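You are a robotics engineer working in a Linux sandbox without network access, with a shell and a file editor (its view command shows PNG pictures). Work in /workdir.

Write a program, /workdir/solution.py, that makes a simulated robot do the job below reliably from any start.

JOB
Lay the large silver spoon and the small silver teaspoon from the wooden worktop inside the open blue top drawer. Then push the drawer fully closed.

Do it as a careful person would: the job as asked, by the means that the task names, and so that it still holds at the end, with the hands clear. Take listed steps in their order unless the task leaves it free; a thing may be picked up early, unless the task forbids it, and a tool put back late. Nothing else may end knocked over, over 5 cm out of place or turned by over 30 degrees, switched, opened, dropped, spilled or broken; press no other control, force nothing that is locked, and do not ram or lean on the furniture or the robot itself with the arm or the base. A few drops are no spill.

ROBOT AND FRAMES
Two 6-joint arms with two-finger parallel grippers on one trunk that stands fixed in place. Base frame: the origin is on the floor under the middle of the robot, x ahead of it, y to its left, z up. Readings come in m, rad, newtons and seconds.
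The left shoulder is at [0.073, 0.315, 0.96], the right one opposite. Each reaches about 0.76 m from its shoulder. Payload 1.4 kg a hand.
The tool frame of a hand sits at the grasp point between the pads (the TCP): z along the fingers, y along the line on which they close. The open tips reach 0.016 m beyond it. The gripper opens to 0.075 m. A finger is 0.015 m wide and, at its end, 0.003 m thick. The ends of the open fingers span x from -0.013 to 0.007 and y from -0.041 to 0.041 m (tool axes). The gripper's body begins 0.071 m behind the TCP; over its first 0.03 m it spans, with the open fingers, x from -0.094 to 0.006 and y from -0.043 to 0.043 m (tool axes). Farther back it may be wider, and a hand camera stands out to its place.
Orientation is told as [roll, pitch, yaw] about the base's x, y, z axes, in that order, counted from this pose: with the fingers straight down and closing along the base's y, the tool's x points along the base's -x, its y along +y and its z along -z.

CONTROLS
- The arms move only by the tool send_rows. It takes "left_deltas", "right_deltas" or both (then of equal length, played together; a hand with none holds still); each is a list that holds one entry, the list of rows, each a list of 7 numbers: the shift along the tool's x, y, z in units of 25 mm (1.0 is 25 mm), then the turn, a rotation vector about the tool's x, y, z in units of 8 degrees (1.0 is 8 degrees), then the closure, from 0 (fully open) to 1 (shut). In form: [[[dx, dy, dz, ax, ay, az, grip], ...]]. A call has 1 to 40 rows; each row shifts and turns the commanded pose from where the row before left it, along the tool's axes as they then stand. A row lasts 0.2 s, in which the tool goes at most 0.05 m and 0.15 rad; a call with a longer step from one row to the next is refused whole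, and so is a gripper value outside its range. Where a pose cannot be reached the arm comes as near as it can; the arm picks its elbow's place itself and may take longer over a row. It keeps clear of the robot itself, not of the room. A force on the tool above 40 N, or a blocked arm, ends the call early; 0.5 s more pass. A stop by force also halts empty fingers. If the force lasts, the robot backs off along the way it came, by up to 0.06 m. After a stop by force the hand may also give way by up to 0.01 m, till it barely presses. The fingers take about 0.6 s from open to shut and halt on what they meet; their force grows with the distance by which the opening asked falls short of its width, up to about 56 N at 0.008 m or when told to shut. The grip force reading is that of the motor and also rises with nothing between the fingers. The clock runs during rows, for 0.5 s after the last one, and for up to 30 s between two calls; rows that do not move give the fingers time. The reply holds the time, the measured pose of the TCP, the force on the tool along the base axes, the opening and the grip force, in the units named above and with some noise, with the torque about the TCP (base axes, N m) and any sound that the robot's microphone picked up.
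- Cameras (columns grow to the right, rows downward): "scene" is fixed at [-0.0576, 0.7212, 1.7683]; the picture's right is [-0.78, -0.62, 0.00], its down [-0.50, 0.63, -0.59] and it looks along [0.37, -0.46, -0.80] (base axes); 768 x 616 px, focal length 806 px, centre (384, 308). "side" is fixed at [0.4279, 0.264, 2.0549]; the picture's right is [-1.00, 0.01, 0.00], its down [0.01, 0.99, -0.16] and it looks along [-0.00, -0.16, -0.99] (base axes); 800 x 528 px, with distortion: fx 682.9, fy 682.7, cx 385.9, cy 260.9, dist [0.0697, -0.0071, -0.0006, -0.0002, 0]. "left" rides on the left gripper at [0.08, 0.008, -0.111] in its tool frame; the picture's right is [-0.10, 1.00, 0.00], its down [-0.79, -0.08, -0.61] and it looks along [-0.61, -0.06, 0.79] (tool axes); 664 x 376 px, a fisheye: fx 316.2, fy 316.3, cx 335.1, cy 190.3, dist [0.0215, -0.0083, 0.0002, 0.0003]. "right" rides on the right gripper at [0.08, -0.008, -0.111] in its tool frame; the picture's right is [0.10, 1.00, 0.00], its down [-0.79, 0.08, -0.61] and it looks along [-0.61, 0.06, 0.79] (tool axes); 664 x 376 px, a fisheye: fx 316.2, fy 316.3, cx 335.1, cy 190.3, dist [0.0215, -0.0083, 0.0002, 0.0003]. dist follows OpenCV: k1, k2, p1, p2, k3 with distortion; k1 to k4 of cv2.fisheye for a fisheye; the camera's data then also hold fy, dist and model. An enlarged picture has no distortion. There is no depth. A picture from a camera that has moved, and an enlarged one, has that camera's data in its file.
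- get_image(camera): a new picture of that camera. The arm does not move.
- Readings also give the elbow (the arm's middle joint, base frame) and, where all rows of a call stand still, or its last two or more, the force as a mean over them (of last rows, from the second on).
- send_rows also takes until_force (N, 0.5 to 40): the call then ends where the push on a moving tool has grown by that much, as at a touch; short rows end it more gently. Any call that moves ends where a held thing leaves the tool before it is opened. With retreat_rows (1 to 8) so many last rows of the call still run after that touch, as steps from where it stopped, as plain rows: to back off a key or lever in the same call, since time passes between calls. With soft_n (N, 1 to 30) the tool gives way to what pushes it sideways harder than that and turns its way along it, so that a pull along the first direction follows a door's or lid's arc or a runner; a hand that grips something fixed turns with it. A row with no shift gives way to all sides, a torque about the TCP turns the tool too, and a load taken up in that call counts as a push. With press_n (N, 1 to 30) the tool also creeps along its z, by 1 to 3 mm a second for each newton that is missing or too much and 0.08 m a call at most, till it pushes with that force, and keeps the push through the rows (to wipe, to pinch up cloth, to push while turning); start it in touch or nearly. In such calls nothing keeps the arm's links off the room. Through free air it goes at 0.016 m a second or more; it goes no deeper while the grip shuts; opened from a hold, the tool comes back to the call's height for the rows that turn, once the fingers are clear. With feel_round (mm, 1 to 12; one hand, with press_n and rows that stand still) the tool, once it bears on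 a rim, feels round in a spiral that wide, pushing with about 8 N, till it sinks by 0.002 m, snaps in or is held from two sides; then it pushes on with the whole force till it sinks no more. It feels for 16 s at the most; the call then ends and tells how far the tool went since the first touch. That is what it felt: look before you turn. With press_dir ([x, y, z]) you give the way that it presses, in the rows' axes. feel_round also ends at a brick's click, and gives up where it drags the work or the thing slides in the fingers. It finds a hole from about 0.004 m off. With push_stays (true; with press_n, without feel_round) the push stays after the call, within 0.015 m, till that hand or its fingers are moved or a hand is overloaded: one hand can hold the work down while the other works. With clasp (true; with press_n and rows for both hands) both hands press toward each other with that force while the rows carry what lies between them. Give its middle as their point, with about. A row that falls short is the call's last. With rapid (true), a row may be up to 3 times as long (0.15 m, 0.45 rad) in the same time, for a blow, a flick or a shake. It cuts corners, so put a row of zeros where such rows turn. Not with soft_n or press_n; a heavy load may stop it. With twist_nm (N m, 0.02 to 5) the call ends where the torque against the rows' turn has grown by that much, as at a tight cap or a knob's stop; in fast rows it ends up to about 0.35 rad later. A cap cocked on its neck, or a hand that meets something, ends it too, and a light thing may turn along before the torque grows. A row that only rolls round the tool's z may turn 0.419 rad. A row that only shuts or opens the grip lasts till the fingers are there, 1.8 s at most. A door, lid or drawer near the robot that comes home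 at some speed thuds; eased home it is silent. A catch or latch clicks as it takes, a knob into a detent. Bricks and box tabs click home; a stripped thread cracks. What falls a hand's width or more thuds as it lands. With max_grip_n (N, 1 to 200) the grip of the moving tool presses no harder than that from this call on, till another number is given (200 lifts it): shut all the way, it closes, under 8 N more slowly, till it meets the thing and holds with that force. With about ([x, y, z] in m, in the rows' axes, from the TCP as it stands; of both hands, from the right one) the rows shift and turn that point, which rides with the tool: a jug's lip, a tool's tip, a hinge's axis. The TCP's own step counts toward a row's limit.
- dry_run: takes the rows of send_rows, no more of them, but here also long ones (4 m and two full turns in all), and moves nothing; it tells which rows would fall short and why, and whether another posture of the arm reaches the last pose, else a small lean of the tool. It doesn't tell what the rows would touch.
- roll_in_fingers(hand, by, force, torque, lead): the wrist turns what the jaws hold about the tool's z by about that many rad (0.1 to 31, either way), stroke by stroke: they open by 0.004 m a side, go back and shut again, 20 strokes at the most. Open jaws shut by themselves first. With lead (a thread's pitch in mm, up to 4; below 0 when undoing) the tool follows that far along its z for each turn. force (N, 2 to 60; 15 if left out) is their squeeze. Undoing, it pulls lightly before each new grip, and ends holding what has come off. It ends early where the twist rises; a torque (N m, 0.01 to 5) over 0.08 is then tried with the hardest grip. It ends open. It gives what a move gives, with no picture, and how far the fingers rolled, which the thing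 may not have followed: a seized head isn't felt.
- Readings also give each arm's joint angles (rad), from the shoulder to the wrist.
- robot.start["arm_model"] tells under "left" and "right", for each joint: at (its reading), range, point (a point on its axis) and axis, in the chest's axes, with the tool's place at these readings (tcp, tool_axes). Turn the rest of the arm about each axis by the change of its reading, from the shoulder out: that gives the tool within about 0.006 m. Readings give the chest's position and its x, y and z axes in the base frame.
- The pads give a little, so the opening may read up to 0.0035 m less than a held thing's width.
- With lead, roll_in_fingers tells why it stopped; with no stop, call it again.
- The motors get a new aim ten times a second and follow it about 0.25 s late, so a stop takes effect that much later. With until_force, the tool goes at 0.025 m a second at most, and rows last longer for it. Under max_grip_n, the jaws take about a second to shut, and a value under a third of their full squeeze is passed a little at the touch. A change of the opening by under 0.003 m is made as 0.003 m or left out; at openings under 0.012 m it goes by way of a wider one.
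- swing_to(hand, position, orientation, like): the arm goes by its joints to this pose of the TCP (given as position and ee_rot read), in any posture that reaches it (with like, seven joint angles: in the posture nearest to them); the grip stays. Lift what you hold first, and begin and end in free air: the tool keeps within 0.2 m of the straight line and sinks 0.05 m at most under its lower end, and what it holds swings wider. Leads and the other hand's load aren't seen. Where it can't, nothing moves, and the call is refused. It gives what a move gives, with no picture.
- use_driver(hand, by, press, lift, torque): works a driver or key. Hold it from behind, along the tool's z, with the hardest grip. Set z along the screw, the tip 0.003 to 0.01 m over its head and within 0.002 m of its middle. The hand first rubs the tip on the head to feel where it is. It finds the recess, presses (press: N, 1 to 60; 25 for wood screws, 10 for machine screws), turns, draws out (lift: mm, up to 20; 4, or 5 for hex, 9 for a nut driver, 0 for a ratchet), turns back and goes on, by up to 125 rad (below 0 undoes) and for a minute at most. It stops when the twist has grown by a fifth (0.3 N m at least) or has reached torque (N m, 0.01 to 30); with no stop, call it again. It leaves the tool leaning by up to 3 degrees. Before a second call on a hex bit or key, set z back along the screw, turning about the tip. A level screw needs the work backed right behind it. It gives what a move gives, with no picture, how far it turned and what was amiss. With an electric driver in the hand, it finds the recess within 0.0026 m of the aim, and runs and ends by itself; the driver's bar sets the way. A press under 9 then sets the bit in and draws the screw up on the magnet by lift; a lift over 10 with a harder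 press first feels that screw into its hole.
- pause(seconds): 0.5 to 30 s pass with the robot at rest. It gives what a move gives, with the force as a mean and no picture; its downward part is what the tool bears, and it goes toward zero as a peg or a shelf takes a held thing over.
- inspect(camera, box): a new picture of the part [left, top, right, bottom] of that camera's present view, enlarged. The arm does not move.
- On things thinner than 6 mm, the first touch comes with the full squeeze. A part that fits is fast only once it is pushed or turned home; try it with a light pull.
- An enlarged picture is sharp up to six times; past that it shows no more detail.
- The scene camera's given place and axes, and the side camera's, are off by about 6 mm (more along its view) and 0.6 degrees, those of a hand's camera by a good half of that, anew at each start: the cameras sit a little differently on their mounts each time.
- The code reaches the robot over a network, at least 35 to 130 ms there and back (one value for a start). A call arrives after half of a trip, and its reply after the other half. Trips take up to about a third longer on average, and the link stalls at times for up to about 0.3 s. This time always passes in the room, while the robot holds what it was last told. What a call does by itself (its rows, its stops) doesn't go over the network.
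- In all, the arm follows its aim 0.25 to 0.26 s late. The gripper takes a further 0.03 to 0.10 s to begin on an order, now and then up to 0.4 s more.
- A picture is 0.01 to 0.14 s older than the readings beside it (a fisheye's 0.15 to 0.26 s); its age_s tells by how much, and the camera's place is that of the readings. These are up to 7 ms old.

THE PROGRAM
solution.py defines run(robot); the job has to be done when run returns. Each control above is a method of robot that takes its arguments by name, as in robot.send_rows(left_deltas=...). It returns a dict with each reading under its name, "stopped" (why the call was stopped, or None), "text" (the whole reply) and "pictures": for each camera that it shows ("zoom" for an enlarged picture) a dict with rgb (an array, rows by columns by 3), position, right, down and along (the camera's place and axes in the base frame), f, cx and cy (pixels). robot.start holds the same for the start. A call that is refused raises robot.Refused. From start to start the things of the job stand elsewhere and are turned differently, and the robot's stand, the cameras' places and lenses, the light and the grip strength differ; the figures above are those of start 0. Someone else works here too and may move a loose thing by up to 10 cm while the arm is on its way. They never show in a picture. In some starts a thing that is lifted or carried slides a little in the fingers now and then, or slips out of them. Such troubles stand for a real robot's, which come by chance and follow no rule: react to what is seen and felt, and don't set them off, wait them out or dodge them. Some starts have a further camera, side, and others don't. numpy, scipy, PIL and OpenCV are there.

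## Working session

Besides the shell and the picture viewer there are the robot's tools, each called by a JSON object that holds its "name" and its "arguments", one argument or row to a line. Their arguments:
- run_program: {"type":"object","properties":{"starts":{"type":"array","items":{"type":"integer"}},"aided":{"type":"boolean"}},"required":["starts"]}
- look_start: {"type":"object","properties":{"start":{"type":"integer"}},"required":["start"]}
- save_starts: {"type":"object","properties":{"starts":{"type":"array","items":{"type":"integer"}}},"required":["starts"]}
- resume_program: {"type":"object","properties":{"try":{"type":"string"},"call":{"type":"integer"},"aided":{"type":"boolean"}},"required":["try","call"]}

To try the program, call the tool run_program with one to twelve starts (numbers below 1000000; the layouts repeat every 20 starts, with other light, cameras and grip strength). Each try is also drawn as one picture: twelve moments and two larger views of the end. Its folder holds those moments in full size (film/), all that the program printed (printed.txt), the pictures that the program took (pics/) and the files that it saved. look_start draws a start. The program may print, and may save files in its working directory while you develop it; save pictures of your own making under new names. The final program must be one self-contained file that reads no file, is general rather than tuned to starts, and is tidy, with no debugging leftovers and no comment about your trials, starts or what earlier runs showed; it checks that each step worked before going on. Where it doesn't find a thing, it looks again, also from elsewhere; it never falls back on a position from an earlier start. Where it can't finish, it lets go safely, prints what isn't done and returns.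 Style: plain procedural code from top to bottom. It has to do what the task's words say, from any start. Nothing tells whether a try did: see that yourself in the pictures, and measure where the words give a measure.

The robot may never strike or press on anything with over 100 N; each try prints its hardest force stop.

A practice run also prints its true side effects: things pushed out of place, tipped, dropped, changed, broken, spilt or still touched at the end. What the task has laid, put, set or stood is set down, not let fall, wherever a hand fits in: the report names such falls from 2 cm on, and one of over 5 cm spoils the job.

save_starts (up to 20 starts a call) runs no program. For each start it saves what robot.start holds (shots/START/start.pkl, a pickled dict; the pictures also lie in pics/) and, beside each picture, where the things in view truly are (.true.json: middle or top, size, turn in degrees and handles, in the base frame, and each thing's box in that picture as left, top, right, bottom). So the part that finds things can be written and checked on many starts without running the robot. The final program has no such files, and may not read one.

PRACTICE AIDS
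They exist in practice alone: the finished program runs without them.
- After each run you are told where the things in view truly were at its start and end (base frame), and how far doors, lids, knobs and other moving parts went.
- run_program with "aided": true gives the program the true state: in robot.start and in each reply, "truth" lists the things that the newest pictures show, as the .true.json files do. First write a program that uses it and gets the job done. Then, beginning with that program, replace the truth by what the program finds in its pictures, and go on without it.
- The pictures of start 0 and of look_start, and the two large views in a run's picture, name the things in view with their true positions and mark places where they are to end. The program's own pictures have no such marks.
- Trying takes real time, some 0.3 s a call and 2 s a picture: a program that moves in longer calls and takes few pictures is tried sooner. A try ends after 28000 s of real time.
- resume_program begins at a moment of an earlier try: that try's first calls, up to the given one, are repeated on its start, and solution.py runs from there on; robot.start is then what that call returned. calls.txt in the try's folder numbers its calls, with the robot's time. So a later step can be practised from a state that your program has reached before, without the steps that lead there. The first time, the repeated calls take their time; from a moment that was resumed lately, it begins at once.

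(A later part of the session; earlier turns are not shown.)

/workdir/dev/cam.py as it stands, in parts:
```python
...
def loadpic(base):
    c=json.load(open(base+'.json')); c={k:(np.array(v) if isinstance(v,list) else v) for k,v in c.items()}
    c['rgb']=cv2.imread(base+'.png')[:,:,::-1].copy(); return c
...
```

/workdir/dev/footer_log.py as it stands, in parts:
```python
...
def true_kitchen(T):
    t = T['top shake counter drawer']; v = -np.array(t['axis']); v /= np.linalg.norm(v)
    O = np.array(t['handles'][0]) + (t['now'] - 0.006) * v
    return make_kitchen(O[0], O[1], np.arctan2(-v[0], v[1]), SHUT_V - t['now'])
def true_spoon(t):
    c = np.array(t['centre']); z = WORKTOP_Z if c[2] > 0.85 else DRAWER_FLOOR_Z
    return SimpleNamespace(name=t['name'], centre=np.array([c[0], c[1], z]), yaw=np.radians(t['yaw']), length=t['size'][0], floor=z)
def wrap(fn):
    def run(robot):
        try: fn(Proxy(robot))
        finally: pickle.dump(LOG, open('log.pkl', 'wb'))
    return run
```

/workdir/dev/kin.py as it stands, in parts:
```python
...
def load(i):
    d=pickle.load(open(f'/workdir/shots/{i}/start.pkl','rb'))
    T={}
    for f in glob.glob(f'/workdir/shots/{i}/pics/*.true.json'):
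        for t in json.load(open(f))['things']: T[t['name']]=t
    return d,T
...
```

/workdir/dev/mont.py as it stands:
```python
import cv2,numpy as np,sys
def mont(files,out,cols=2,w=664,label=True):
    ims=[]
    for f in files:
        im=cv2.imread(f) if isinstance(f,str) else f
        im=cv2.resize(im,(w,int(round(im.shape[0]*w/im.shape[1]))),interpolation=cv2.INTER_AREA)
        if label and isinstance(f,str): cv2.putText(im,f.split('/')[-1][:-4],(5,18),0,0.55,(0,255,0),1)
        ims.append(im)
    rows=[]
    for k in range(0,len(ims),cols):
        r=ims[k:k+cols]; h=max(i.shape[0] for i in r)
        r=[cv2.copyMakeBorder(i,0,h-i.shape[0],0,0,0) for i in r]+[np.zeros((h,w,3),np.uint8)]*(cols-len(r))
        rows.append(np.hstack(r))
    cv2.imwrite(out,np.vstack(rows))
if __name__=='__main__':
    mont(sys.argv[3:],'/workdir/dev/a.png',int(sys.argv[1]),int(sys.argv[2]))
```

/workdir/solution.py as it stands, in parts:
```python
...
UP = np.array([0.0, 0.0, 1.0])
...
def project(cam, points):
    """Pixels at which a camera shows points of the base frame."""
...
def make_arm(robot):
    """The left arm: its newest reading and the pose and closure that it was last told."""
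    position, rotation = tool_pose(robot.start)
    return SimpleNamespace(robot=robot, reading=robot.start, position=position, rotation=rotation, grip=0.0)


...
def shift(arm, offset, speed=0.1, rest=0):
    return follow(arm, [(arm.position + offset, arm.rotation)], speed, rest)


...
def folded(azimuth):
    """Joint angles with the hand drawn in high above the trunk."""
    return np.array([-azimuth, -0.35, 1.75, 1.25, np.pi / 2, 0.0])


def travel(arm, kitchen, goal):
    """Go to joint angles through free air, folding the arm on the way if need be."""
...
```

{"name": "run_program", "arguments": {
  "starts": [1,2],
  "aided": true
}}

```text
start 1: the program ran to its end; ended at 278 s after 214 calls; force stops 0; side effects: none; picture: runs/007_start1/film.png
truly, at the start (base frame, m): spoon middle [0.598, 0.363, 0.919], turned 130.0 degrees; top shake counter drawer inside top [0.64, 0.168, 0.76], turned -45.0 degrees; teaspoon middle [0.577, 0.266, 0.917], turned -34.0 degrees; top shake counter drawer middle [0.593, 0.121, 0.778], slid to 0.32 (shut 0.0, open 0.475); gym towel middle [0.543, -0.324, 1.132], its own corners [[0.639, -0.222, 1.019], [0.444, -0.405, 1.032], [0.455, -0.423, 1.026], [0.645, -0.238, 1.037]], 12% lying open; shaker cup middle [0.622, 0.622, 0.985], turned 135.0 degrees
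truly, at the end (base frame, m): spoon middle [0.596, 0.354, 0.919], turned 129.0 degrees; top shake counter drawer inside top [0.64, 0.168, 0.76], turned -45.0 degrees; teaspoon middle [0.587, 0.293, 0.917], turned -14.0 degrees; top shake counter drawer middle [0.593, 0.121, 0.778], slid to 0.32 (shut 0.0, open 0.475); whey tablet middle [0.74, 0.384, 0.922], turned -175.0 degrees; whey tablet middle [0.73, 0.423, 0.922], turned 135.0 degrees; whey tablet dish middle [0.746, 0.407, 0.917], turned 135.0 degrees; whey tablet middle [0.768, 0.413, 0.922], turned -125.0 degrees; soda bottle middle [0.813, 0.148, 1.01], turned 135.0 degrees; shaker cup middle [0.707, 0.566, 0.985], turned 135.0 degrees; shaker lid middle [0.707, 0.566, 1.077], turned 135.0 degrees; shaker cup middle [0.622, 0.622, 0.985], turned 135.0 degrees; shaker lid middle [0.622, 0.622, 1.077], turned 135.0 degrees; gym towel middle [0.543, -0.324, 1.132], its own corners [[0.639, -0.222, 1.019], [0.444, -0.405, 1.032], [0.455, -0.423, 1.026], [0.645, -0.238, 1.037]], 12% lying open; shake mixer power switch middle [0.878, 0.409, 0.978], slid to 0.0 (shut 0.0, open 0.016); soda bottle middle [0.891, 0.071, 1.01], turned 135.0 degrees
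truly, parts that move: top shake counter drawer slides from 0 (shut) to 475 (open) mm: 320 at the start, 320 to 320 on the way, 320 at the end; shake mixer power switch slides from 0 (shut) to 16 (open) mm: 0 at the start, 0 to 0 on the way, 0 at the end; second shake counter drawer slides from 0 (shut) to 475 (open) mm: 0 at the start, 0 to 0 on the way, 0 at the end
on [0.573, 0.274, 0.917] -33.0 13 [0.907, 0.928] open 0.0601 0.1
  #193 aided t251 p[0.6141, 0.249, 0.9293] F[-2.5, -0.9, 1.6] o0.0268 g21 
   TRUE shut teaspoon [0.574, 0.275, 0.917] -32.0 14 [0.906, 0.928] open 0.0268 21.3
  #194 shift<aided t253 p[0.6111, 0.2498, 0.9371] F[6.5, 0.1, 2.8] o0.0000 g10 stopped in row 3 (left hand): the held thing left the tool; the commanded pose is now the measured one
  #195 get_image {'camera': 'left'}
   TRUE lifted teaspoon [0.57, 0.278, 0.917] -22.0 18 [0.906, 0.929] open 0.0 10.5
  #196 shift<aided t254 p[0.6215, 0.2475, 0.931] F[7.5, -0.9, 7.6] o0.0000 g11 
  #197 set_opening<aided t256 p[0.6214, 0.247, 0.931] F[1.5, 0.1, 3.4] o0.0594 g0 
   TRUE released teaspoon [0.595, 0.291, 0.923] -14.0 41 [0.902, 0.944] open 0.0594 0.1
  #198 shift<aided t257 p[0.6102, 0.2481, 0.959] F[-12.1, -0.5, -3.1] o0.0594 g0 
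  #199 set_opening<aided t259 p[0.6099, 0.2493, 0.9545] F[3.4, 0.4, 2.0] o0.0312 g0 
  #200 aided t261 p[0.5467, 0.3065, 0.9633] F[9.2, 0.7, 0.9] o0.0312 g0 
  #201 shift<aided t262 p[0.5458, 0.3056, 0.945] F[5.4, -0.2, 2.1] o0.0312 g0 
TRIAL teaspoon -0.3 200 lean 20.0 flip 0.0
  #202 shift<lower_to_touch<aided t263 p[0.5462, 0.3063, 0.9352] F[8.0, -0.6, 2.6] o0.0312 g0 
  #203 shift<lower_to_touch<aided t265 p[0.5462, 0.3059, 0.9294] F[1.4, 0.4, 1.6] o0.0312 g0 
  #204 shift<lower_to_touch<aided t266 p[0.5461, 0.3062, 0.929] F[6.7, -0.3, 6.4] o0.0312 g0 
  #205 shift<lower_to_touch<aided t267 p[0.5461, 0.3062, 0.9283] F[4.8, -0.4, 8.4] o0.0312 g0 
  #206 shift<aided t268 p[0.5459, 0.3061, 0.9309] F[-8.0, -0.1, -1.5] o0.0312 g0 
  #207 get_image {'camera': 'left'}
   TRUE before teaspoon [0.59, 0.295, 0.917] -17.0 18 [0.906, 0.929] open 0.0312 0.1
  #208 aided t270 p[0.5475, 0.3068, 0.9289] F[-5.9, -1.4, 0.0] o0.0070 g56 
   TRUE shut teaspoon [0.589, 0.294, 0.917] -15.0 15 [0.906, 0.928] open 0.007 55.7
  #209 shift<aided t271 p[0.5464, 0.3065, 0.957] F[-7.7, -0.7, -2.7] o0.0070 g56 
  #210 get_image {'camera': 'left'}
   TRUE lifted teaspoon [0.588, 0.294, 0.945] -15.0 15 [0.934, 0.956] open 0.007 56.1
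  #211 shift<aided t273 p[0.5464, 0.3064, 0.929] F[6.6, 0.7, 4.9] o0.0070 g55 
  #212 set_opening<aided t276 p[0.5444, 0.3016, 0.9293] F[-1.0, 0.0, 0.6] o0.0297 g0 
   TRUE released teaspoon [0.587, 0.293, 0.917] -14.0 18 [0.906, 0.929] open 0.0297 0.1
  #213 shift<aided t277 p[0.547, 0.3044, 0.9745] F[-0.1, -0.5, -0.7] o0.0299 g0 
  #214 shift<aided t278 p[0.5533, 0.3059, 1.0123] F[-4.9, -0.6, -1.1] o0.0299 g0

start 2: the program ran to its end; ended at 163 s after 119 calls; force stops 0; side effects: teaspoon was dropped, not set down; teaspoon was let fall 11 cm into its place; picture: runs/007_start2/film.png
truly, at the start (base frame, m): spoon middle [0.546, 0.273, 0.919], turned 163.0 degrees; top shake counter drawer inside top [0.64, 0.027, 0.76], turned -45.0 degrees; teaspoon middle [0.553, 0.136, 0.917], turned 135.0 degrees; top shake counter drawer middle [0.593, -0.02, 0.778], slid to 0.32 (shut 0.0, open 0.475); gym towel middle [0.543, -0.465, 1.132], its own corners [[0.639, -0.363, 1.019], [0.444, -0.546, 1.032], [0.455, -0.564, 1.026], [0.645, -0.38, 1.037]], 12% lying open; shaker cup middle [0.622, 0.481, 0.985], turned 135.0 degrees; shaker lid middle [0.622, 0.481, 1.077], turned 135.0 degrees
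truly, at the end (base frame, m): spoon middle [0.541, 0.269, 0.919], turned 165.0 degrees; top shake counter drawer inside top [0.64, 0.027, 0.76], turned -45.0 degrees; teaspoon middle [0.579, 0.071, 0.765], turned 145.0 degrees; top shake counter drawer middle [0.593, -0.02, 0.778], slid to 0.32 (shut 0.0, open 0.475); whey tablet middle [0.74, 0.243, 0.922], turned -175.0 degrees; whey tablet middle [0.73, 0.281, 0.922], turned 135.0 degrees; whey tablet dish middle [0.746, 0.265, 0.917], turned 135.0 degrees; whey tablet middle [0.768, 0.271, 0.922], turned -125.0 degrees; soda bottle middle [0.813, 0.007, 1.01], turned 135.0 degrees; gym towel middle [0.543, -0.465, 1.132], its own corners [[0.639, -0.363, 1.019], [0.444, -0.546, 1.032], [0.455, -0.564, 1.026], [0.645, -0.38, 1.037]], 12% lying open; shaker cup middle [0.707, 0.424, 0.985], turned 135.0 degrees; shake mixer power switch middle [0.878, 0.267, 0.978], slid to 0.0 (shut 0.0, open 0.016); shaker lid middle [0.707, 0.424, 1.077], turned 135.0 degrees; soda bottle middle [0.891, -0.071, 1.01], turned 135.0 degrees; shaker cup middle [0.622, 0.481, 0.985], turned 135.0 degrees; shaker lid middle [0.622, 0.481, 1.077], turned 135.0 degrees
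truly, parts that move: top shake counter drawer slides from 0 (shut) to 475 (open) mm: 320 at the start, 320 to 320 on the way, 320 at the end; shake mixer power switch slides from 0 (shut) to 16 (open) mm: 0 at the start, 0 to 0 on the way, 0 at the end; second shake counter drawer slides from 0 (shut) to 475 (open) mm: 0 at the start, 0 to 0 on the way, 0 at the end
d t133 p[0.5908, 0.2549, 0.9318] F[-5.9, 0.6, -1.5] o0.0289 g0 
  #97 get_image {'camera': 'left'}
   TRUE before spoon [0.541, 0.268, 0.919] 164.0 4 [0.909, 0.929] open 0.0289 0.0
  #98 aided t135 p[0.591, 0.2552, 0.932] F[-7.2, 1.2, -0.4] o0.0100 g55 
   TRUE shut spoon [0.542, 0.27, 0.919] 165.0 4 [0.909, 0.929] open 0.01 55.1
  #99 shift<aided t136 p[0.592, 0.2552, 0.9617] F[-7.8, 1.8, -2.4] o0.0100 g55 
  #100 get_image {'camera': 'left'}
   TRUE lifted spoon [0.542, 0.269, 0.948] 166.0 4 [0.937, 0.959] open 0.01 55.2
  #101 shift<aided t138 p[0.5912, 0.2558, 0.9321] F[12.9, 0.0, 4.8] o0.0100 g55 
  #102 set_opening<aided t140 p[0.5904, 0.2531, 0.9321] F[5.8, -0.6, 3.0] o0.0299 g0 
   TRUE released spoon [0.541, 0.269, 0.919] 165.0 4 [0.909, 0.929] open 0.0299 0.0
  #103 shift<aided t141 p[0.5906, 0.2533, 0.9801] F[-9.3, 1.0, -3.6] o0.0300 g0 
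  #104 shift<aided t142 p[0.591, 0.2554, 0.998] F[-5.6, 1.7, -0.5] o0.0300 g0 
  #105 set_opening<aided t143 p[0.5911, 0.2554, 0.9985] F[-2.5, 0.6, -0.8] o0.0300 g0 
  #106 travel<aided t145 p[0.5781, 0.1108, 0.9433] F[10.1, -3.1, 2.1] o0.0300 g0 
  #107 shift<aided t147 p[0.5785, 0.111, 0.9336] F[4.9, -1.9, 4.2] o0.0300 g0 
TRIAL teaspoon -0.3 10 lean 34.0 flip 3.141592653589793
  #108 shift<lower_to_touch<aided t148 p[0.5783, 0.1113, 0.9332] F[8.2, -2.6, 6.9] o0.0299 g0 
  #109 shift<lower_to_touch<aided t149 p[0.5778, 0.1109, 0.9323] F[6.2, -2.0, 9.3] o0.0299 g0 
  #110 shift<lower_to_touch<aided t150 p[0.5777, 0.1113, 0.9317] F[1.5, 0.4, 10.9] o0.0298 g0 
  #111 shift<aided t151 p[0.5773, 0.1111, 0.9318] F[-10.9, 2.5, 3.2] o0.0299 g0 
  #112 get_image {'camera': 'left'}
   TRUE before teaspoon [0.553, 0.136, 0.917] 135.0 0 [0.91, 0.924] open 0.0299 0.1
  #113 aided t155 p[0.5843, 0.1111, 0.9326] F[-6.9, 2.7, 2.4] o0.0020 g9 
   TRUE shut teaspoon [0.558, 0.137, 0.92] 146.0 92 [0.9, 0.941] open 0.002 8.7
  #114 shift<aided t156 p[0.5788, 0.1122, 0.941] F[-6.9, 1.4, -1.3] o0.0019 g9 
  #115 get_image {'camera': 'left'}
   TRUE lifted teaspoon [0.552, 0.138, 0.929] 146.0 93 [0.906, 0.951] open 0.0019 8.7
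  #116 shift<aided t158 p[0.5824, 0.1105, 0.9318] F[4.8, -1.8, 9.2] o0.0019 g8 
  #117 set_opening<aided t160 p[0.58, 0.1087, 0.9338] F[1.8, -1.4, 1.9] o0.0299 g0 
   TRUE released teaspoon [0.579, 0.071, 0.765] 145.0 155 [0.745, 0.784] open 0.0299 0.0
  #118 shift<aided t161 p[0.5769, 0.1084, 0.9605] F[-9.6, 3.4, -4.1] o0.0299 g0 
  #119 shift<aided t163 p[0.579, 0.1091, 0.9976] F[-8.9, 2.8, -3.5] o0.0299 g0
```

```bash
cd /workdir/runs; for r in 007_start1 007_start2; do echo $r; grep -E "TRIAL|TRUE|stopped" $r/printed.txt | cut -c1-150; done
```

```text
007_start1
TRIAL spoon -0.3 10 lean 50.0 flip 3.141592653589793
   TRUE before spoon [0.599, 0.364, 0.919] 131.0 4 [0.909, 0.929] open 0.0301 0.0
   TRUE shut spoon [0.597, 0.363, 0.919] 129.0 2 [0.909, 0.928] open 0.0106 14.4
   TRUE lifted spoon [0.597, 0.362, 0.935] 130.0 13 [0.904, 0.966] open 0.0108 11.7
   TRUE released spoon [0.599, 0.362, 0.919] 130.0 4 [0.909, 0.929] open 0.0297 0.1
TRIAL spoon -0.3 25 lean 50.0 flip 3.141592653589793
   TRUE before spoon [0.6, 0.363, 0.919] 132.0 0 [0.91, 0.928] open 0.0297 0.1
   TRUE shut spoon [0.599, 0.362, 0.919] 130.0 2 [0.909, 0.928] open 0.0103 26.5
   TRUE lifted spoon [0.598, 0.362, 0.946] 130.0 2 [0.936, 0.956] open 0.0103 26.7
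   TRUE released spoon [0.599, 0.362, 0.919] 130.0 4 [0.909, 0.929] open 0.0304 0.1
TRIAL spoon -0.2 10 lean 48.0 flip 3.141592653589793
   TRUE before spoon [0.599, 0.362, 0.919] 130.0 4 [0.909, 0.929] open 0.0304 0.0
   TRUE shut spoon [0.599, 0.362, 0.919] 130.0 4 [0.909, 0.929] open 0.0097 7.1
  #43 shift<aided t62 p[0.6177, 0.3376, 0.957] F[1.9, 0.8, -0.6] o0.0007 g0 stopped in row 6 (left hand): the held thing left the tool; the commanded 
   TRUE lifted spoon [0.598, 0.359, 0.919] 130.0 0 [0.91, 0.928] open 0.0007 0.0
   TRUE released spoon [0.597, 0.358, 0.919] 129.0 2 [0.909, 0.928] open 0.0297 0.1
TRIAL spoon -0.1 10 lean 46.0 flip 3.141592653589793
   TRUE before spoon [0.597, 0.358, 0.919] 129.0 2 [0.909, 0.928] open 0.0297 0.2
   TRUE shut spoon [0.596, 0.357, 0.919] 128.0 1 [0.91, 0.928] open 0.0077 38.0
   TRUE lifted spoon [0.595, 0.357, 0.948] 128.0 1 [0.939, 0.957] open 0.0077 37.9
   TRUE released spoon [0.596, 0.357, 0.919] 128.0 0 [0.91, 0.928] open 0.0297 0.1
TRIAL spoon 0.36 10 lean 36.0 flip 3.141592653589793
   TRUE before spoon [0.596, 0.357, 0.919] 128.0 0 [0.91, 0.928] open 0.0598 0.1
   TRUE shut spoon [0.595, 0.356, 0.919] 129.0 7 [0.907, 0.93] open 0.0385 11.7
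   TRUE lifted spoon [0.594, 0.356, 0.947] 129.0 7 [0.936, 0.958] open 0.0385 11.3
   TRUE released spoon [0.593, 0.355, 0.919] 128.0 14 [0.905, 0.933] open 0.0603 0.1
TRIAL spoon 0.36 25 lean 34.0 flip 3.141592653589793
   TRUE before spoon [0.593, 0.355, 0.919] 128.0 14 [0.905, 0.933] open 0.0605 0.1
   TRUE shut spoon [0.594, 0.356, 0.919] 128.0 3 [0.909, 0.929] open 0.0385 20.4
   TRUE lifted spoon [0.592, 0.355, 0.944] 128.0 3 [0.932, 0.956] open 0.0385 21.0
   TRUE released spoon [0.594, 0.355, 0.919] 128.0 4 [0.909, 0.929] open 0.0605 0.1
TRIAL spoon -0.3 200 lean 50.0 flip 3.141592653589793
   TRUE before spoon [0.594, 0.355, 0.919] 129.0 0 [0.91, 0.928] open 0.0297 0.1
   TRUE shut spoon [0.595, 0.355, 0.919] 129.0 4 [0.909, 0.929] open 0.0099 56.3
   TRUE lifted spoon [0.593, 0.354, 0.945] 129.0 4 [0.934, 0.955] open 0.0099 56.4
   TRUE released spoon [0.596, 0.354, 0.919] 129.0 4 [0.909, 0.929] open 0.0299 0.0
TRIAL teaspoon -0.3 10 lean 20.0 flip 0.0
   TRUE before teaspoon [0.577, 0.266, 0.917] -34.0 0 [0.91, 0.924] open 0.0299 0.0
   TRUE shut teaspoon [0.579, 0.268, 0.917] -35.0 2 [0.909, 0.925] open 0.0079 38.0
   TRUE lifted teaspoon [0.576, 0.268, 0.932] -35.0 2 [0.922, 0.941] open 0.0079 37.2
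   TRUE released teaspoon [0.576, 0.268, 0.917] -34.0 0 [0.91, 0.924] open 0.0299 0.0
TRIAL teaspoon -0.3 25 lean 20.0 flip 0.0
   TRUE before teaspoon [0.576, 0.268, 0.917] -34.0 0 [0.91, 0.924] open 0.0299 0.0
   TRUE shut teaspoon [0.576, 0.268, 0.917] -34.0 0 [0.91, 0.924] open 0.0077 25.5
   TRUE lifted teaspoon [0.572, 0.268, 0.933] -34.0 2 [0.924, 0.942] open 0.0077 25.3
   TRUE released teaspoon [0.573, 0.268, 0.917] -34.0 0 [0.91, 0.924] open 0.0295 0.1
TRIAL teaspoon -0.2 10 lean 20.0 flip 0.0
   TRUE before teaspoon [0.573, 0.268, 0.917] -34.0 0 [0.91, 0.924] open 0.0297 0.1
   TRUE shut teaspoon [0.576, 0.273, 0.917] -33.0 1 [0.91, 0.924] open 0.0068 40.1
   TRUE lifted teaspoon [0.572, 0.272, 0.933] -33.0 1 [0.925, 0.942] open 0.0068 40.3
   TRUE released teaspoon [0.572, 0.272, 0.917] -33.0 0 [0.91, 0.924] open 0.0297 0.1
TRIAL teaspoon -0.1 10 lean 22.0 flip 0.0
   TRUE before teaspoon [0.572, 0.272, 0.917] -33.0 0 [0.91, 0.924] open 0.0297 0.1
   TRUE shut teaspoon [0.574, 0.273, 0.917] -35.0 13 [0.906, 0.928] open 0.0064 12.9
   TRUE lifted teaspoon [0.57, 0.273, 0.933] -35.0 14 [0.921, 0.946] open 0.0064 12.9
   TRUE released teaspoon [0.57, 0.271, 0.917] -34.0 3 [0.909, 0.925] open 0.0301 0.0
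TRIAL teaspoon 0.36 10 lean 34.0 flip 0.0
   TRUE before teaspoon [0.57, 0.271, 0.917] -34.0 3 [0.909, 0.925] open 0.0603 0.1
   TRUE shut teaspoon [0.572, 0.275, 0.917] -33.0 13 [0.907, 0.928] open 0.0273 14.4
   TRUE lifted teaspoon [0.568, 0.275, 0.934] -33.0 14 [0.922, 0.947] open 0.0271 13.6
   TRUE released teaspoon [0.573, 0.274, 0.917] -33.0 13 [0.907, 0.928] open 0.0603 0.0
TRIAL teaspoon 0.36 25 lean 34.0 flip 0.0
   TRUE before teaspoon [0.573, 0.274, 0.917] -33.0 13 [0.907, 0.928] open 0.0601 0.1
   TRUE shut teaspoon [0.574, 0.275, 0.917] -32.0 14 [0.906, 0.928] open 0.0268 21.3
  #194 shift<aided t253 p[0.6111, 0.2498, 0.9371] F[6.5, 0.1, 2.8] o0.0000 g10 stopped in row 3 (left hand): the held thing left the tool; the command
   TRUE lifted teaspoon [0.57, 0.278, 0.917] -22.0 18 [0.906, 0.929] open 0.0 10.5
   TRUE released teaspoon [0.595, 0.291, 0.923] -14.0 41 [0.902, 0.944] open 0.0594 0.1
TRIAL teaspoon -0.3 200 lean 20.0 flip 0.0
   TRUE before teaspoon [0.59, 0.295, 0.917] -17.0 18 [0.906, 0.929] open 0.0312 0.1
   TRUE shut teaspoon [0.589, 0.294, 0.917] -15.0 15 [0.906, 0.928] open 0.007 55.7
   TRUE lifted teaspoon [0.588, 0.294, 0.945] -15.0 15 [0.934, 0.956] open 0.007 56.1
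   TRUE released teaspoon [0.587, 0.293, 0.917] -14.0 18 [0.906, 0.929] open 0.0297 0.1
007_start2
TRIAL spoon -0.3 10 lean 28.0 flip 3.141592653589793
   TRUE before spoon [0.546, 0.273, 0.919] 163.0 0 [0.91, 0.928] open 0.0301 0.0
   TRUE shut spoon [0.545, 0.273, 0.919] 163.0 0 [0.91, 0.928] open 0.0106 13.3
   TRUE lifted spoon [0.546, 0.273, 0.935] 163.0 13 [0.904, 0.966] open 0.0106 13.9
   TRUE released spoon [0.544, 0.273, 0.919] 164.0 0 [0.91, 0.928] open 0.0295 0.0
TRIAL spoon -0.3 25 lean 28.0 flip 3.141592653589793
   TRUE before spoon [0.544, 0.273, 0.919] 164.0 0 [0.91, 0.928] open 0.0296 0.0
   TRUE shut spoon [0.545, 0.272, 0.919] 163.0 0 [0.91, 0.928] open 0.0103 26.0
   TRUE lifted spoon [0.544, 0.272, 0.948] 163.0 0 [0.938, 0.957] open 0.0103 25.6
   TRUE released spoon [0.544, 0.272, 0.919] 163.0 0 [0.91, 0.928] open 0.0302 0.1
TRIAL spoon -0.2 10 lean 24.0 flip 3.141592653589793
   TRUE before spoon [0.544, 0.272, 0.919] 163.0 0 [0.91, 0.928] open 0.0304 0.0
   TRUE shut spoon [0.543, 0.271, 0.919] 162.0 4 [0.909, 0.929] open 0.0098 12.3
   TRUE lifted spoon [0.543, 0.269, 0.937] 164.0 15 [0.903, 0.97] open 0.0095 9.4
   TRUE released spoon [0.543, 0.269, 0.919] 164.0 0 [0.91, 0.928] open 0.0296 0.0
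TRIAL spoon -0.1 10 lean 20.0 flip 3.141592653589793
   TRUE before spoon [0.543, 0.269, 0.919] 164.0 0 [0.91, 0.928] open 0.0298 0.1
   TRUE shut spoon [0.543, 0.268, 0.919] 164.0 1 [0.91, 0.928] open 0.0082 13.5
   TRUE lifted spoon [0.542, 0.268, 0.947] 164.0 1 [0.938, 0.957] open 0.0082 13.8
   TRUE released spoon [0.543, 0.268, 0.919] 164.0 0 [0.91, 0.928] open 0.0304 0.1
TRIAL spoon 0.36 10 lean 20.0 flip 3.141592653589793
   TRUE before spoon [0.543, 0.268, 0.919] 164.0 0 [0.91, 0.928] open 0.0602 0.0
   TRUE shut spoon [0.543, 0.268, 0.919] 164.0 0 [0.91, 0.928] open 0.039 11.2
   TRUE lifted spoon [0.54, 0.268, 0.94] 164.0 1 [0.93, 0.951] open 0.039 10.7
   TRUE released spoon [0.542, 0.268, 0.919] 164.0 0 [0.91, 0.928] open 0.06 0.1
TRIAL spoon 0.36 25 lean 20.0 flip 3.141592653589793
   TRUE before spoon [0.542, 0.268, 0.919] 164.0 0 [0.91, 0.928] open 0.06 0.0
   TRUE shut spoon [0.543, 0.268, 0.919] 164.0 3 [0.909, 0.929] open 0.0389 22.2
   TRUE lifted spoon [0.54, 0.268, 0.94] 164.0 3 [0.928, 0.951] open 0.0389 21.8
   TRUE released spoon [0.541, 0.268, 0.919] 164.0 4 [0.909, 0.929] open 0.0599 0.1
TRIAL spoon -0.3 200 lean 28.0 flip 3.141592653589793
   TRUE before spoon [0.541, 0.268, 0.919] 164.0 4 [0.909, 0.929] open 0.0289 0.0
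   TRUE shut spoon [0.542, 0.27, 0.919] 165.0 4 [0.909, 0.929] open 0.01 55.1
   TRUE lifted spoon [0.542, 0.269, 0.948] 166.0 4 [0.937, 0.959] open 0.01 55.2
   TRUE released spoon [0.541, 0.269, 0.919] 165.0 4 [0.909, 0.929] open 0.0299 0.0
TRIAL teaspoon -0.3 10 lean 34.0 flip 3.141592653589793
   TRUE before teaspoon [0.553, 0.136, 0.917] 135.0 0 [0.91, 0.924] open 0.0299 0.1
   TRUE shut teaspoon [0.558, 0.137, 0.92] 146.0 92 [0.9, 0.941] open 0.002 8.7
   TRUE lifted teaspoon [0.552, 0.138, 0.929] 146.0 93 [0.906, 0.951] open 0.0019 8.7
   TRUE released teaspoon [0.579, 0.071, 0.765] 145.0 155 [0.745, 0.784] open 0.0299 0.0
```

```bash
cd /workdir; ls runs/007_start2/pics | grep png | tr '\n' ' '; sed -n '/#10[0-9] /p' runs/007_start2/printed.txt | cut -c1-120; P=runs/007_start2/pics; F=($(ls $P/*_left.png)); n=${#F[@]}; python3 dev/mont.py 2 664 ${F[1]} ${F[2]} ${F[$((n-4))]} ${F[$((n-3))]} ${F[$((n-2))]} ${F[$((n-1))]}
```

```text
000_left.png 000_right.png 000_scene.png 000_side.png 013_left.png 016_left.png 030_left.png 034_left.png 047_left.png 051_left.png 065_left.png 069_left.png 084_left.png 088_left.png 102_left.png 106_left.png 119_left.png 122_left.png 136_left.png 140_left.png   #100 get_image {'camera': 'left'}
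  #101 shift<aided t138 p[0.5912, 0.2558, 0.9321] F[12.9, 0.0, 4.8] o0.0100 g55 
  #102 set_opening<aided t140 p[0.5904, 0.2531, 0.9321] F[5.8, -0.6, 3.0] o0.0299 g0 
  #103 shift<aided t141 p[0.5906, 0.2533, 0.9801] F[-9.3, 1.0, -3.6] o0.0300 g0 
  #104 shift<aided t142 p[0.591, 0.2554, 0.998] F[-5.6, 1.7, -0.5] o0.0300 g0 
  #105 set_opening<aided t143 p[0.5911, 0.2554, 0.9985] F[-2.5, 0.6, -0.8] o0.0300 g0 
  #106 travel<aided t145 p[0.5781, 0.1108, 0.9433] F[10.1, -3.1, 2.1] o0.0300 g0 
  #107 shift<aided t147 p[0.5785, 0.111, 0.9336] F[4.9, -1.9, 4.2] o0.0300 g0 
  #108 shift<lower_to_touch<aided t148 p[0.5783, 0.1113, 0.9332] F[8.2, -2.6, 6.9] o0.0299 g0 
  #109 shift<lower_to_touch<aided t149 p[0.5778, 0.1109, 0.9323] F[6.2, -2.0, 9.3] o0.0299 g0 
```

View /workdir/dev/a.png

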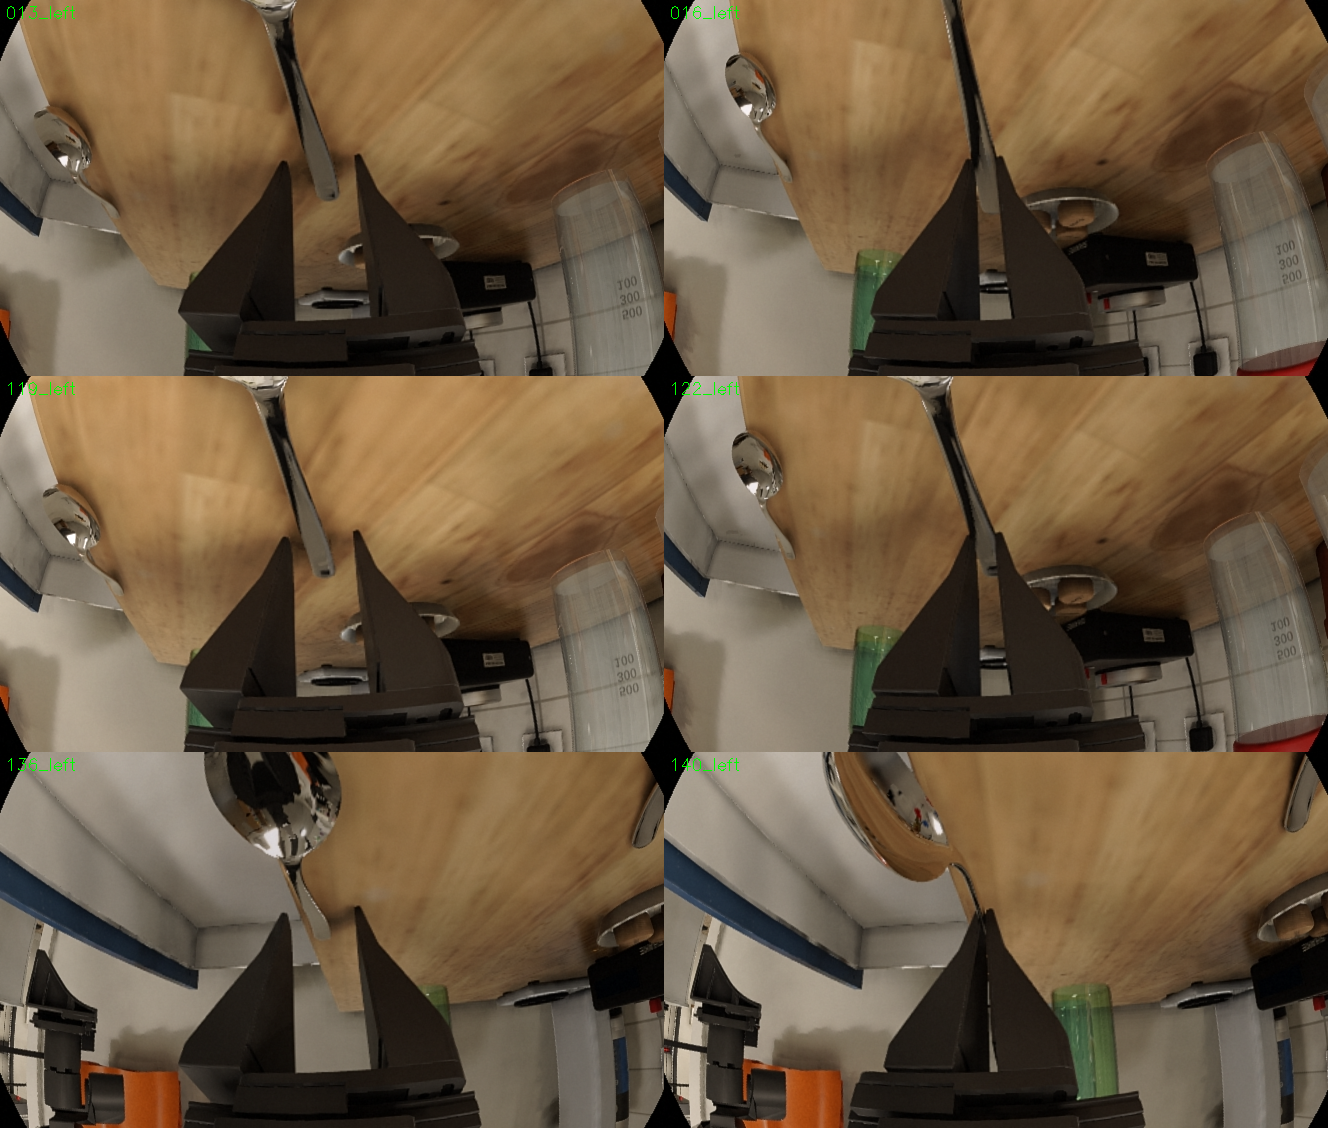

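```bash
cd /workdir/dev; cat > footer_zoom.py <<'E'
def aided(robot):
    arm = make_arm(robot); T = robot.truth; kitchen = true_kitchen(T)
    shift(arm, UP * max(0.0, 1.0 - arm.position[2]))
    travel(arm, kitchen, folded(kitchen.yaw - 0.1))
    for c in ('scene', 'side'):
        if c not in robot.start['pictures']: continue
        cam = robot.start['pictures'][c]; h, w = cam['rgb'].shape[:2]
        for name in ('spoon',):
            x, y = project(cam, true_spoon(T[name]).centre)
            r = 0.125 * cam['f'] / np.linalg.norm(true_spoon(T[name]).centre - cam['position'])
            box = [int(max(0, x - r)), int(max(0, y - r)), int(min(w, x + r)), int(min(h, y + r))]
            try: robot.inspect(camera=c, box=box)
            except robot.Refused as e: print('refused', e)
run = wrap(aided)
E
cat parts/*.py footer_log.py footer_zoom.py > ../solution.py
python3 - <<'E'
from kin import load
import numpy as np
for i in range(0,60):
    d,T=load(i); s=T.get('spoon')
    if not s: continue
    out=[]
    for c in ('scene','side'):
        if c in d['pictures']:
            v=np.array(s['centre'])-d['pictures'][c]['position']; r=np.linalg.norm(v)
            out.append((c,round(r,2),'elev',round(np.degrees(np.arcsin(-v[2]/r))),'rel',round((np.degrees(np.arctan2(v[1],v[0]))-s['yaw'])%180)))
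    if any(o[3]<32 or o[3]>80 for o in out): print(i,out)
E
```

```text
0 [('scene', np.float64(1.13), 'elev', 49, 'rel', 29), ('side', np.float64(1.15), 'elev', 81, 'rel', 89)]
1 [('scene', np.float64(1.29), 'elev', 46, 'rel', 114), ('side', np.float64(1.18), 'elev', 22, 'rel', 38)]
4 [('scene', np.float64(1.45), 'elev', 49, 'rel', 28), ('side', np.float64(1.16), 'elev', 14, 'rel', 52)]
8 [('scene', np.float64(1.0), 'elev', 61, 'rel', 25), ('side', np.float64(1.29), 'elev', 16, 'rel', 25)]
12 [('scene', np.float64(1.11), 'elev', 47, 'rel', 4), ('side', np.float64(1.23), 'elev', 10, 'rel', 86)]
13 [('scene', np.float64(1.11), 'elev', 70, 'rel', 126), ('side', np.float64(2.17), 'elev', 12, 'rel', 15)]
14 [('scene', np.float64(1.8), 'elev', 33, 'rel', 115), ('side', np.float64(1.81), 'elev', 21, 'rel', 16)]
16 [('scene', np.float64(1.58), 'elev', 43, 'rel', 115), ('side', np.float64(1.76), 'elev', 18, 'rel', 21)]
18 [('scene', np.float64(1.65), 'elev', 39, 'rel', 90), ('side', np.float64(1.49), 'elev', 19, 'rel', 13)]
20 [('scene', np.float64(1.66), 'elev', 27, 'rel', 129), ('side', np.float64(1.25), 'elev', 58, 'rel', 108)]
21 [('scene', np.float64(1.32), 'elev', 35, 'rel', 113), ('side', np.float64(1.15), 'elev', 12, 'rel', 32)]
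26 [('scene', np.float64(1.46), 'elev', 55, 'rel', 2), ('side', np.float64(1.32), 'elev', 12, 'rel', 91)]
28 [('scene', np.float64(1.34), 'elev', 58, 'rel', 18), ('side', np.float64(1.67), 'elev', 21, 'rel', 14)]
29 [('scene', np.float64(1.42), 'elev', 50, 'rel', 168), ('side', np.float64(1.09), 'elev', 84, 'rel', 98)]
33 [('scene', np.float64(1.06), 'elev', 73, 'rel', 57), ('side', np.float64(0.99), 'elev', 15, 'rel', 34)]
34 [('scene', np.float64(1.81), 'elev', 28, 'rel', 100), ('side', np.float64(1.48), 'elev', 11, 'rel', 115)]
38 [('scene', np.float64(1.31), 'elev', 38, 'rel', 94), ('side', np.float64(1.14), 'elev', 82, 'rel', 76)]
39 [('scene', np.float64(1.04), 'elev', 45, 'rel', 171), ('side', np.float64(1.07), 'elev', 83, 'rel', 35)]
42 [('scene', np.float64(1.12), 'elev', 55, 'rel', 178), ('side', np.float64(1.06), 'elev', 20, 'rel', 171)]
43 [('scene', np.float64(1.05), 'elev', 45, 'rel', 18), ('side', np.float64(1.28), 'elev', 16, 'rel', 89)]
44 [('scene', np.float64(1.11), 'elev', 57, 'rel', 36), ('side', np.float64(1.14), 'elev', 20, 'rel', 46)]
45 [('scene', np.float64(0.99), 'elev', 53, 'rel', 29), ('side', np.float64(1.24), 'elev', 20, 'rel', 115)]
47 [('scene', np.float64(1.2), 'elev', 46, 'rel', 32), ('side', np.float64(1.19), 'elev', 14, 'rel', 27)]
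50 [('scene', np.float64(1.61), 'elev', 39, 'rel', 116), ('side', np.float64(2.19), 'elev', 13, 'rel', 15)]
53 [('scene', np.float64(1.6), 'elev', 35, 'rel', 119), ('side', np.float64(2.24), 'elev', 16, 'rel', 29)]
54 [('scene', np.float64(1.44), 'elev', 35, 'rel', 112), ('side', np.float64(1.83), 'elev', 20, 'rel', 100)]
58 [('scene', np.float64(1.11), 'elev', 49, 'rel', 2), ('side', np.float64(1.49), 'elev', 20, 'rel', 9)]
```

{"name": "run_program", "arguments": {
  "starts": [12,29,43],
  "aided": true
}}

```text
start 12: the program ran to its end; ended at 5 s after 4 calls; force stops 0; side effects: none; picture: runs/008_start12/film.png
truly, at the start (base frame, m): spoon middle [0.729, 0.078, 0.919], turned 144.0 degrees; top shake counter drawer inside top [0.675, -0.009, 0.76], turned -45.0 degrees; teaspoon middle [0.588, 0.1, 0.917], turned 135.0 degrees; top shake counter drawer middle [0.628, -0.056, 0.778], slid to 0.32 (shut 0.0, open 0.475); gym towel middle [0.578, -0.5, 1.132], its own corners [[0.674, -0.398, 1.019], [0.48, -0.582, 1.032], [0.49, -0.6, 1.026], [0.68, -0.415, 1.037]], 12% lying open; shaker cup middle [0.658, 0.445, 0.985], turned 135.0 degrees; shaker lid middle [0.658, 0.445, 1.077], turned 135.0 degrees
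truly, at the end (base frame, m): spoon middle [0.729, 0.078, 0.919], turned 144.0 degrees; top shake counter drawer inside top [0.675, -0.009, 0.76], turned -45.0 degrees; teaspoon middle [0.588, 0.1, 0.917], turned 135.0 degrees; top shake counter drawer middle [0.628, -0.056, 0.778], slid to 0.32 (shut 0.0, open 0.475); gym towel middle [0.578, -0.5, 1.132], its own corners [[0.674, -0.398, 1.019], [0.48, -0.582, 1.032], [0.49, -0.6, 1.026], [0.68, -0.415, 1.037]], 12% lying open
truly, parts that move: top shake counter drawer slides from 0 (shut) to 475 (open) mm: 320 at the start, 320 to 320 on the way, 320 at the end
  #1 shift<aided t2 p[0.2986, 0.2478, 0.9951] F[-2.9, 0.1, -3.3] o0.0750 g0 
  #2 travel<aided t5 p[0.2099, 0.1175, 1.076] F[2.8, -0.6, 0.0] o0.0750 g0 
  #3 inspect {'camera': 'scene', 'box': [62, 160, 250, 348]}
  #4 inspect {'camera': 'side', 'box': [345, 189, 490, 333]}

start 29: the program ran to its end; ended at 5 s after 4 calls; force stops 0; side effects: none; picture: runs/008_start29/film.png
truly, at the start (base frame, m): spoon middle [0.677, 0.118, 0.919], turned -33.0 degrees; top shake counter drawer inside top [0.71, 0.027, 0.76], turned -45.0 degrees; teaspoon middle [0.735, 0.165, 0.917], turned 138.0 degrees; top shake counter drawer middle [0.663, -0.02, 0.778], slid to 0.32 (shut 0.0, open 0.475); gym towel middle [0.614, -0.465, 1.132], its own corners [[0.709, -0.363, 1.019], [0.515, -0.546, 1.032], [0.526, -0.564, 1.026], [0.716, -0.38, 1.037]], 12% lying open; shaker cup middle [0.693, 0.481, 0.985], turned 135.0 degrees
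truly, at the end (base frame, m): spoon middle [0.677, 0.118, 0.919], turned -33.0 degrees; top shake counter drawer inside top [0.71, 0.027, 0.76], turned -45.0 degrees; teaspoon middle [0.735, 0.165, 0.917], turned 138.0 degrees; top shake counter drawer middle [0.663, -0.02, 0.778], slid to 0.32 (shut 0.0, open 0.475); gym towel middle [0.614, -0.465, 1.132], its own corners [[0.709, -0.363, 1.019], [0.515, -0.546, 1.032], [0.526, -0.564, 1.026], [0.716, -0.38, 1.037]], 12% lying open
truly, parts that move: top shake counter drawer slides from 0 (shut) to 475 (open) mm: 320 at the start, 320 to 320 on the way, 320 at the end
  #1 shift<aided t2 p[0.3043, 0.3031, 0.9971] F[-1.1, -0.5, -3.4] o0.0750 g0 
  #2 travel<aided t5 p[0.2104, 0.1176, 1.077] F[1.2, -1.6, 2.6] o0.0750 g0 
  #3 inspect {'camera': 'scene', 'box': [180, 212, 328, 360]}
  #4 inspect {'camera': 'side', 'box': [363, 310, 518, 466]}

start 43: the program ran to its end; ended at 5 s after 4 calls; force stops 0; side effects: none; picture: runs/008_start43/film.png
truly, at the start (base frame, m): spoon middle [0.634, 0.229, 0.919], turned 146.0 degrees; top shake counter drawer inside top [0.64, 0.027, 0.76], turned -45.0 degrees; teaspoon middle [0.648, 0.104, 0.917], turned -47.0 degrees; top shake counter drawer middle [0.593, -0.02, 0.778], slid to 0.32 (shut 0.0, open 0.475); gym towel middle [0.543, -0.465, 1.132], its own corners [[0.639, -0.363, 1.019], [0.444, -0.546, 1.032], [0.455, -0.564, 1.026], [0.645, -0.38, 1.037]], 12% lying open; shaker cup middle [0.622, 0.481, 0.985], turned 135.0 degrees; whey tablet middle [0.73, 0.281, 0.922], turned 135.0 degrees; shaker lid middle [0.622, 0.481, 1.077], turned 135.0 degrees; whey tablet middle [0.74, 0.243, 0.922], turned -175.0 degrees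; whey tablet dish middle [0.746, 0.265, 0.917], turned 135.0 degrees; shaker cup middle [0.707, 0.424, 0.985], turned 135.0 degrees
truly, at the end (base frame, m): spoon middle [0.634, 0.229, 0.919], turned 146.0 degrees; top shake counter drawer inside top [0.64, 0.027, 0.76], turned -45.0 degrees; teaspoon middle [0.648, 0.104, 0.917], turned -47.0 degrees; top shake counter drawer middle [0.593, -0.02, 0.778], slid to 0.32 (shut 0.0, open 0.475); gym towel middle [0.543, -0.465, 1.132], its own corners [[0.639, -0.363, 1.019], [0.444, -0.546, 1.032], [0.455, -0.564, 1.026], [0.645, -0.38, 1.037]], 12% lying open
truly, parts that move: top shake counter drawer slides from 0 (shut) to 475 (open) mm: 320 at the start, 320 to 320 on the way, 320 at the end
  #1 shift<aided t2 p[0.3018, 0.2458, 0.9958] F[-1.1, 0.5, -3.1] o0.0749 g0 
  #2 travel<aided t5 p[0.2099, 0.1192, 1.0768] F[1.5, 0.7, 0.1] o0.0749 g0 
  #3 inspect {'camera': 'scene', 'box': [48, 318, 236, 506]}
  #4 inspect {'camera': 'side', 'box': [297, 165, 435, 303]}
```

```bash
cd /workdir; ls runs/008_start*/pics/*zoom*.png; python3 -c "
import cv2,glob
for f in sorted(glob.glob('runs/008_start*/pics/*zoom*.png')): print(cv2.imread(f).shape)"; python3 dev/mont.py 3 600 runs/008_start*/pics/*zoom*.png
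```

```text
runs/008_start12/pics/003_zoom.png
runs/008_start12/pics/004_zoom.png
runs/008_start29/pics/004_zoom.png
runs/008_start29/pics/005_zoom.png
runs/008_start43/pics/003_zoom.png
runs/008_start43/pics/004_zoom.png
(616, 768, 3)
(525, 800, 3)
(616, 768, 3)
(525, 800, 3)
(616, 768, 3)
(525, 800, 3)
```

View /workdir/dev/a.png

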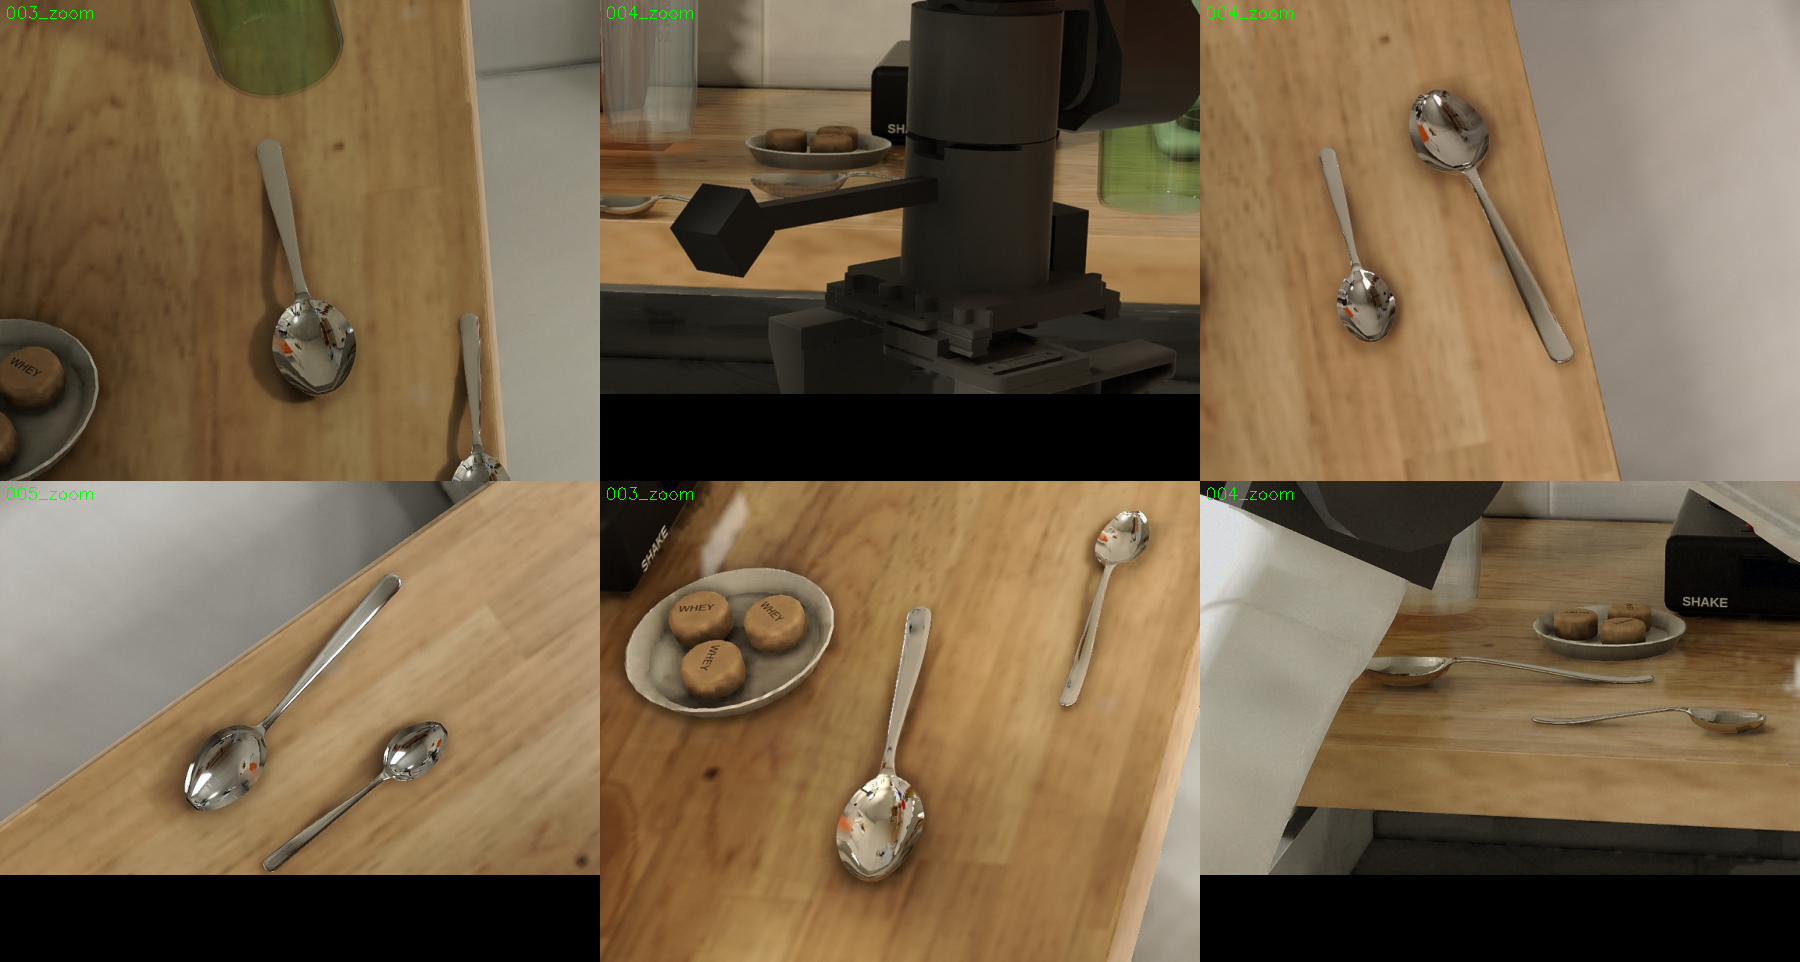

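```bash
cd /workdir/dev; python3 - <<'E'
from cam import *
def view(c,o,A,B,ar,br,res=0.00015):
    U,V=np.meshgrid(np.arange(*ar,res),np.arange(*br,res)[::-1])
    P=o+U[...,None]*A+V[...,None]*B
    uv=project(c,P).astype(np.float32)
    im=cv2.remap(c['rgb'],uv[...,0],uv[...,1],cv2.INTER_CUBIC)[:,:,::-1].copy()
    for k in np.arange(np.ceil(ar[0]*100),ar[1]*100):
        x=int((k/100-ar[0])/res); cv2.line(im,(x,0),(x,im.shape[0]),(0,255,0),1) if k%2==0 else cv2.line(im,(x,0),(x,12),(0,255,0),1); cv2.putText(im,str(int(k)),(x+2,14),0,0.45,(255,255,255),1)
    for k in np.arange(np.ceil(br[0]*200),br[1]*200):
        y=int((br[1]-k/200)/res); 
        for x in range(0,im.shape[1],33): cv2.line(im,(x,y),(x+4,y),(255,255,0),1)
        cv2.putText(im,str(int(k*5)),(2,y),0,0.45,(255,255,255),1)
    return im
lv=lambda a:np.array([np.cos(np.radians(a)),np.sin(np.radians(a)),0])
c=loadpic('../runs/008_start29/pics/005_zoom'); a=view(c,np.array([0.677,0.118,0.92]),lv(-33),lv(57),(-0.125,0.125),(-0.04,0.04))
c=loadpic('../runs/008_start43/pics/004_zoom'); b=view(c,np.array([0.634,0.229,0.91]),lv(146),np.array([0,0,1.]),(-0.125,0.125),(-0.02,0.04))
d=view(c,np.array([0.648,0.104,0.91]),lv(-47),np.array([0,0,1.]),(-0.125,0.125),(-0.02,0.04))
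cv2.imwrite('a.png',np.vstack([a,b,d]))
E
```

```text
(no output)
```

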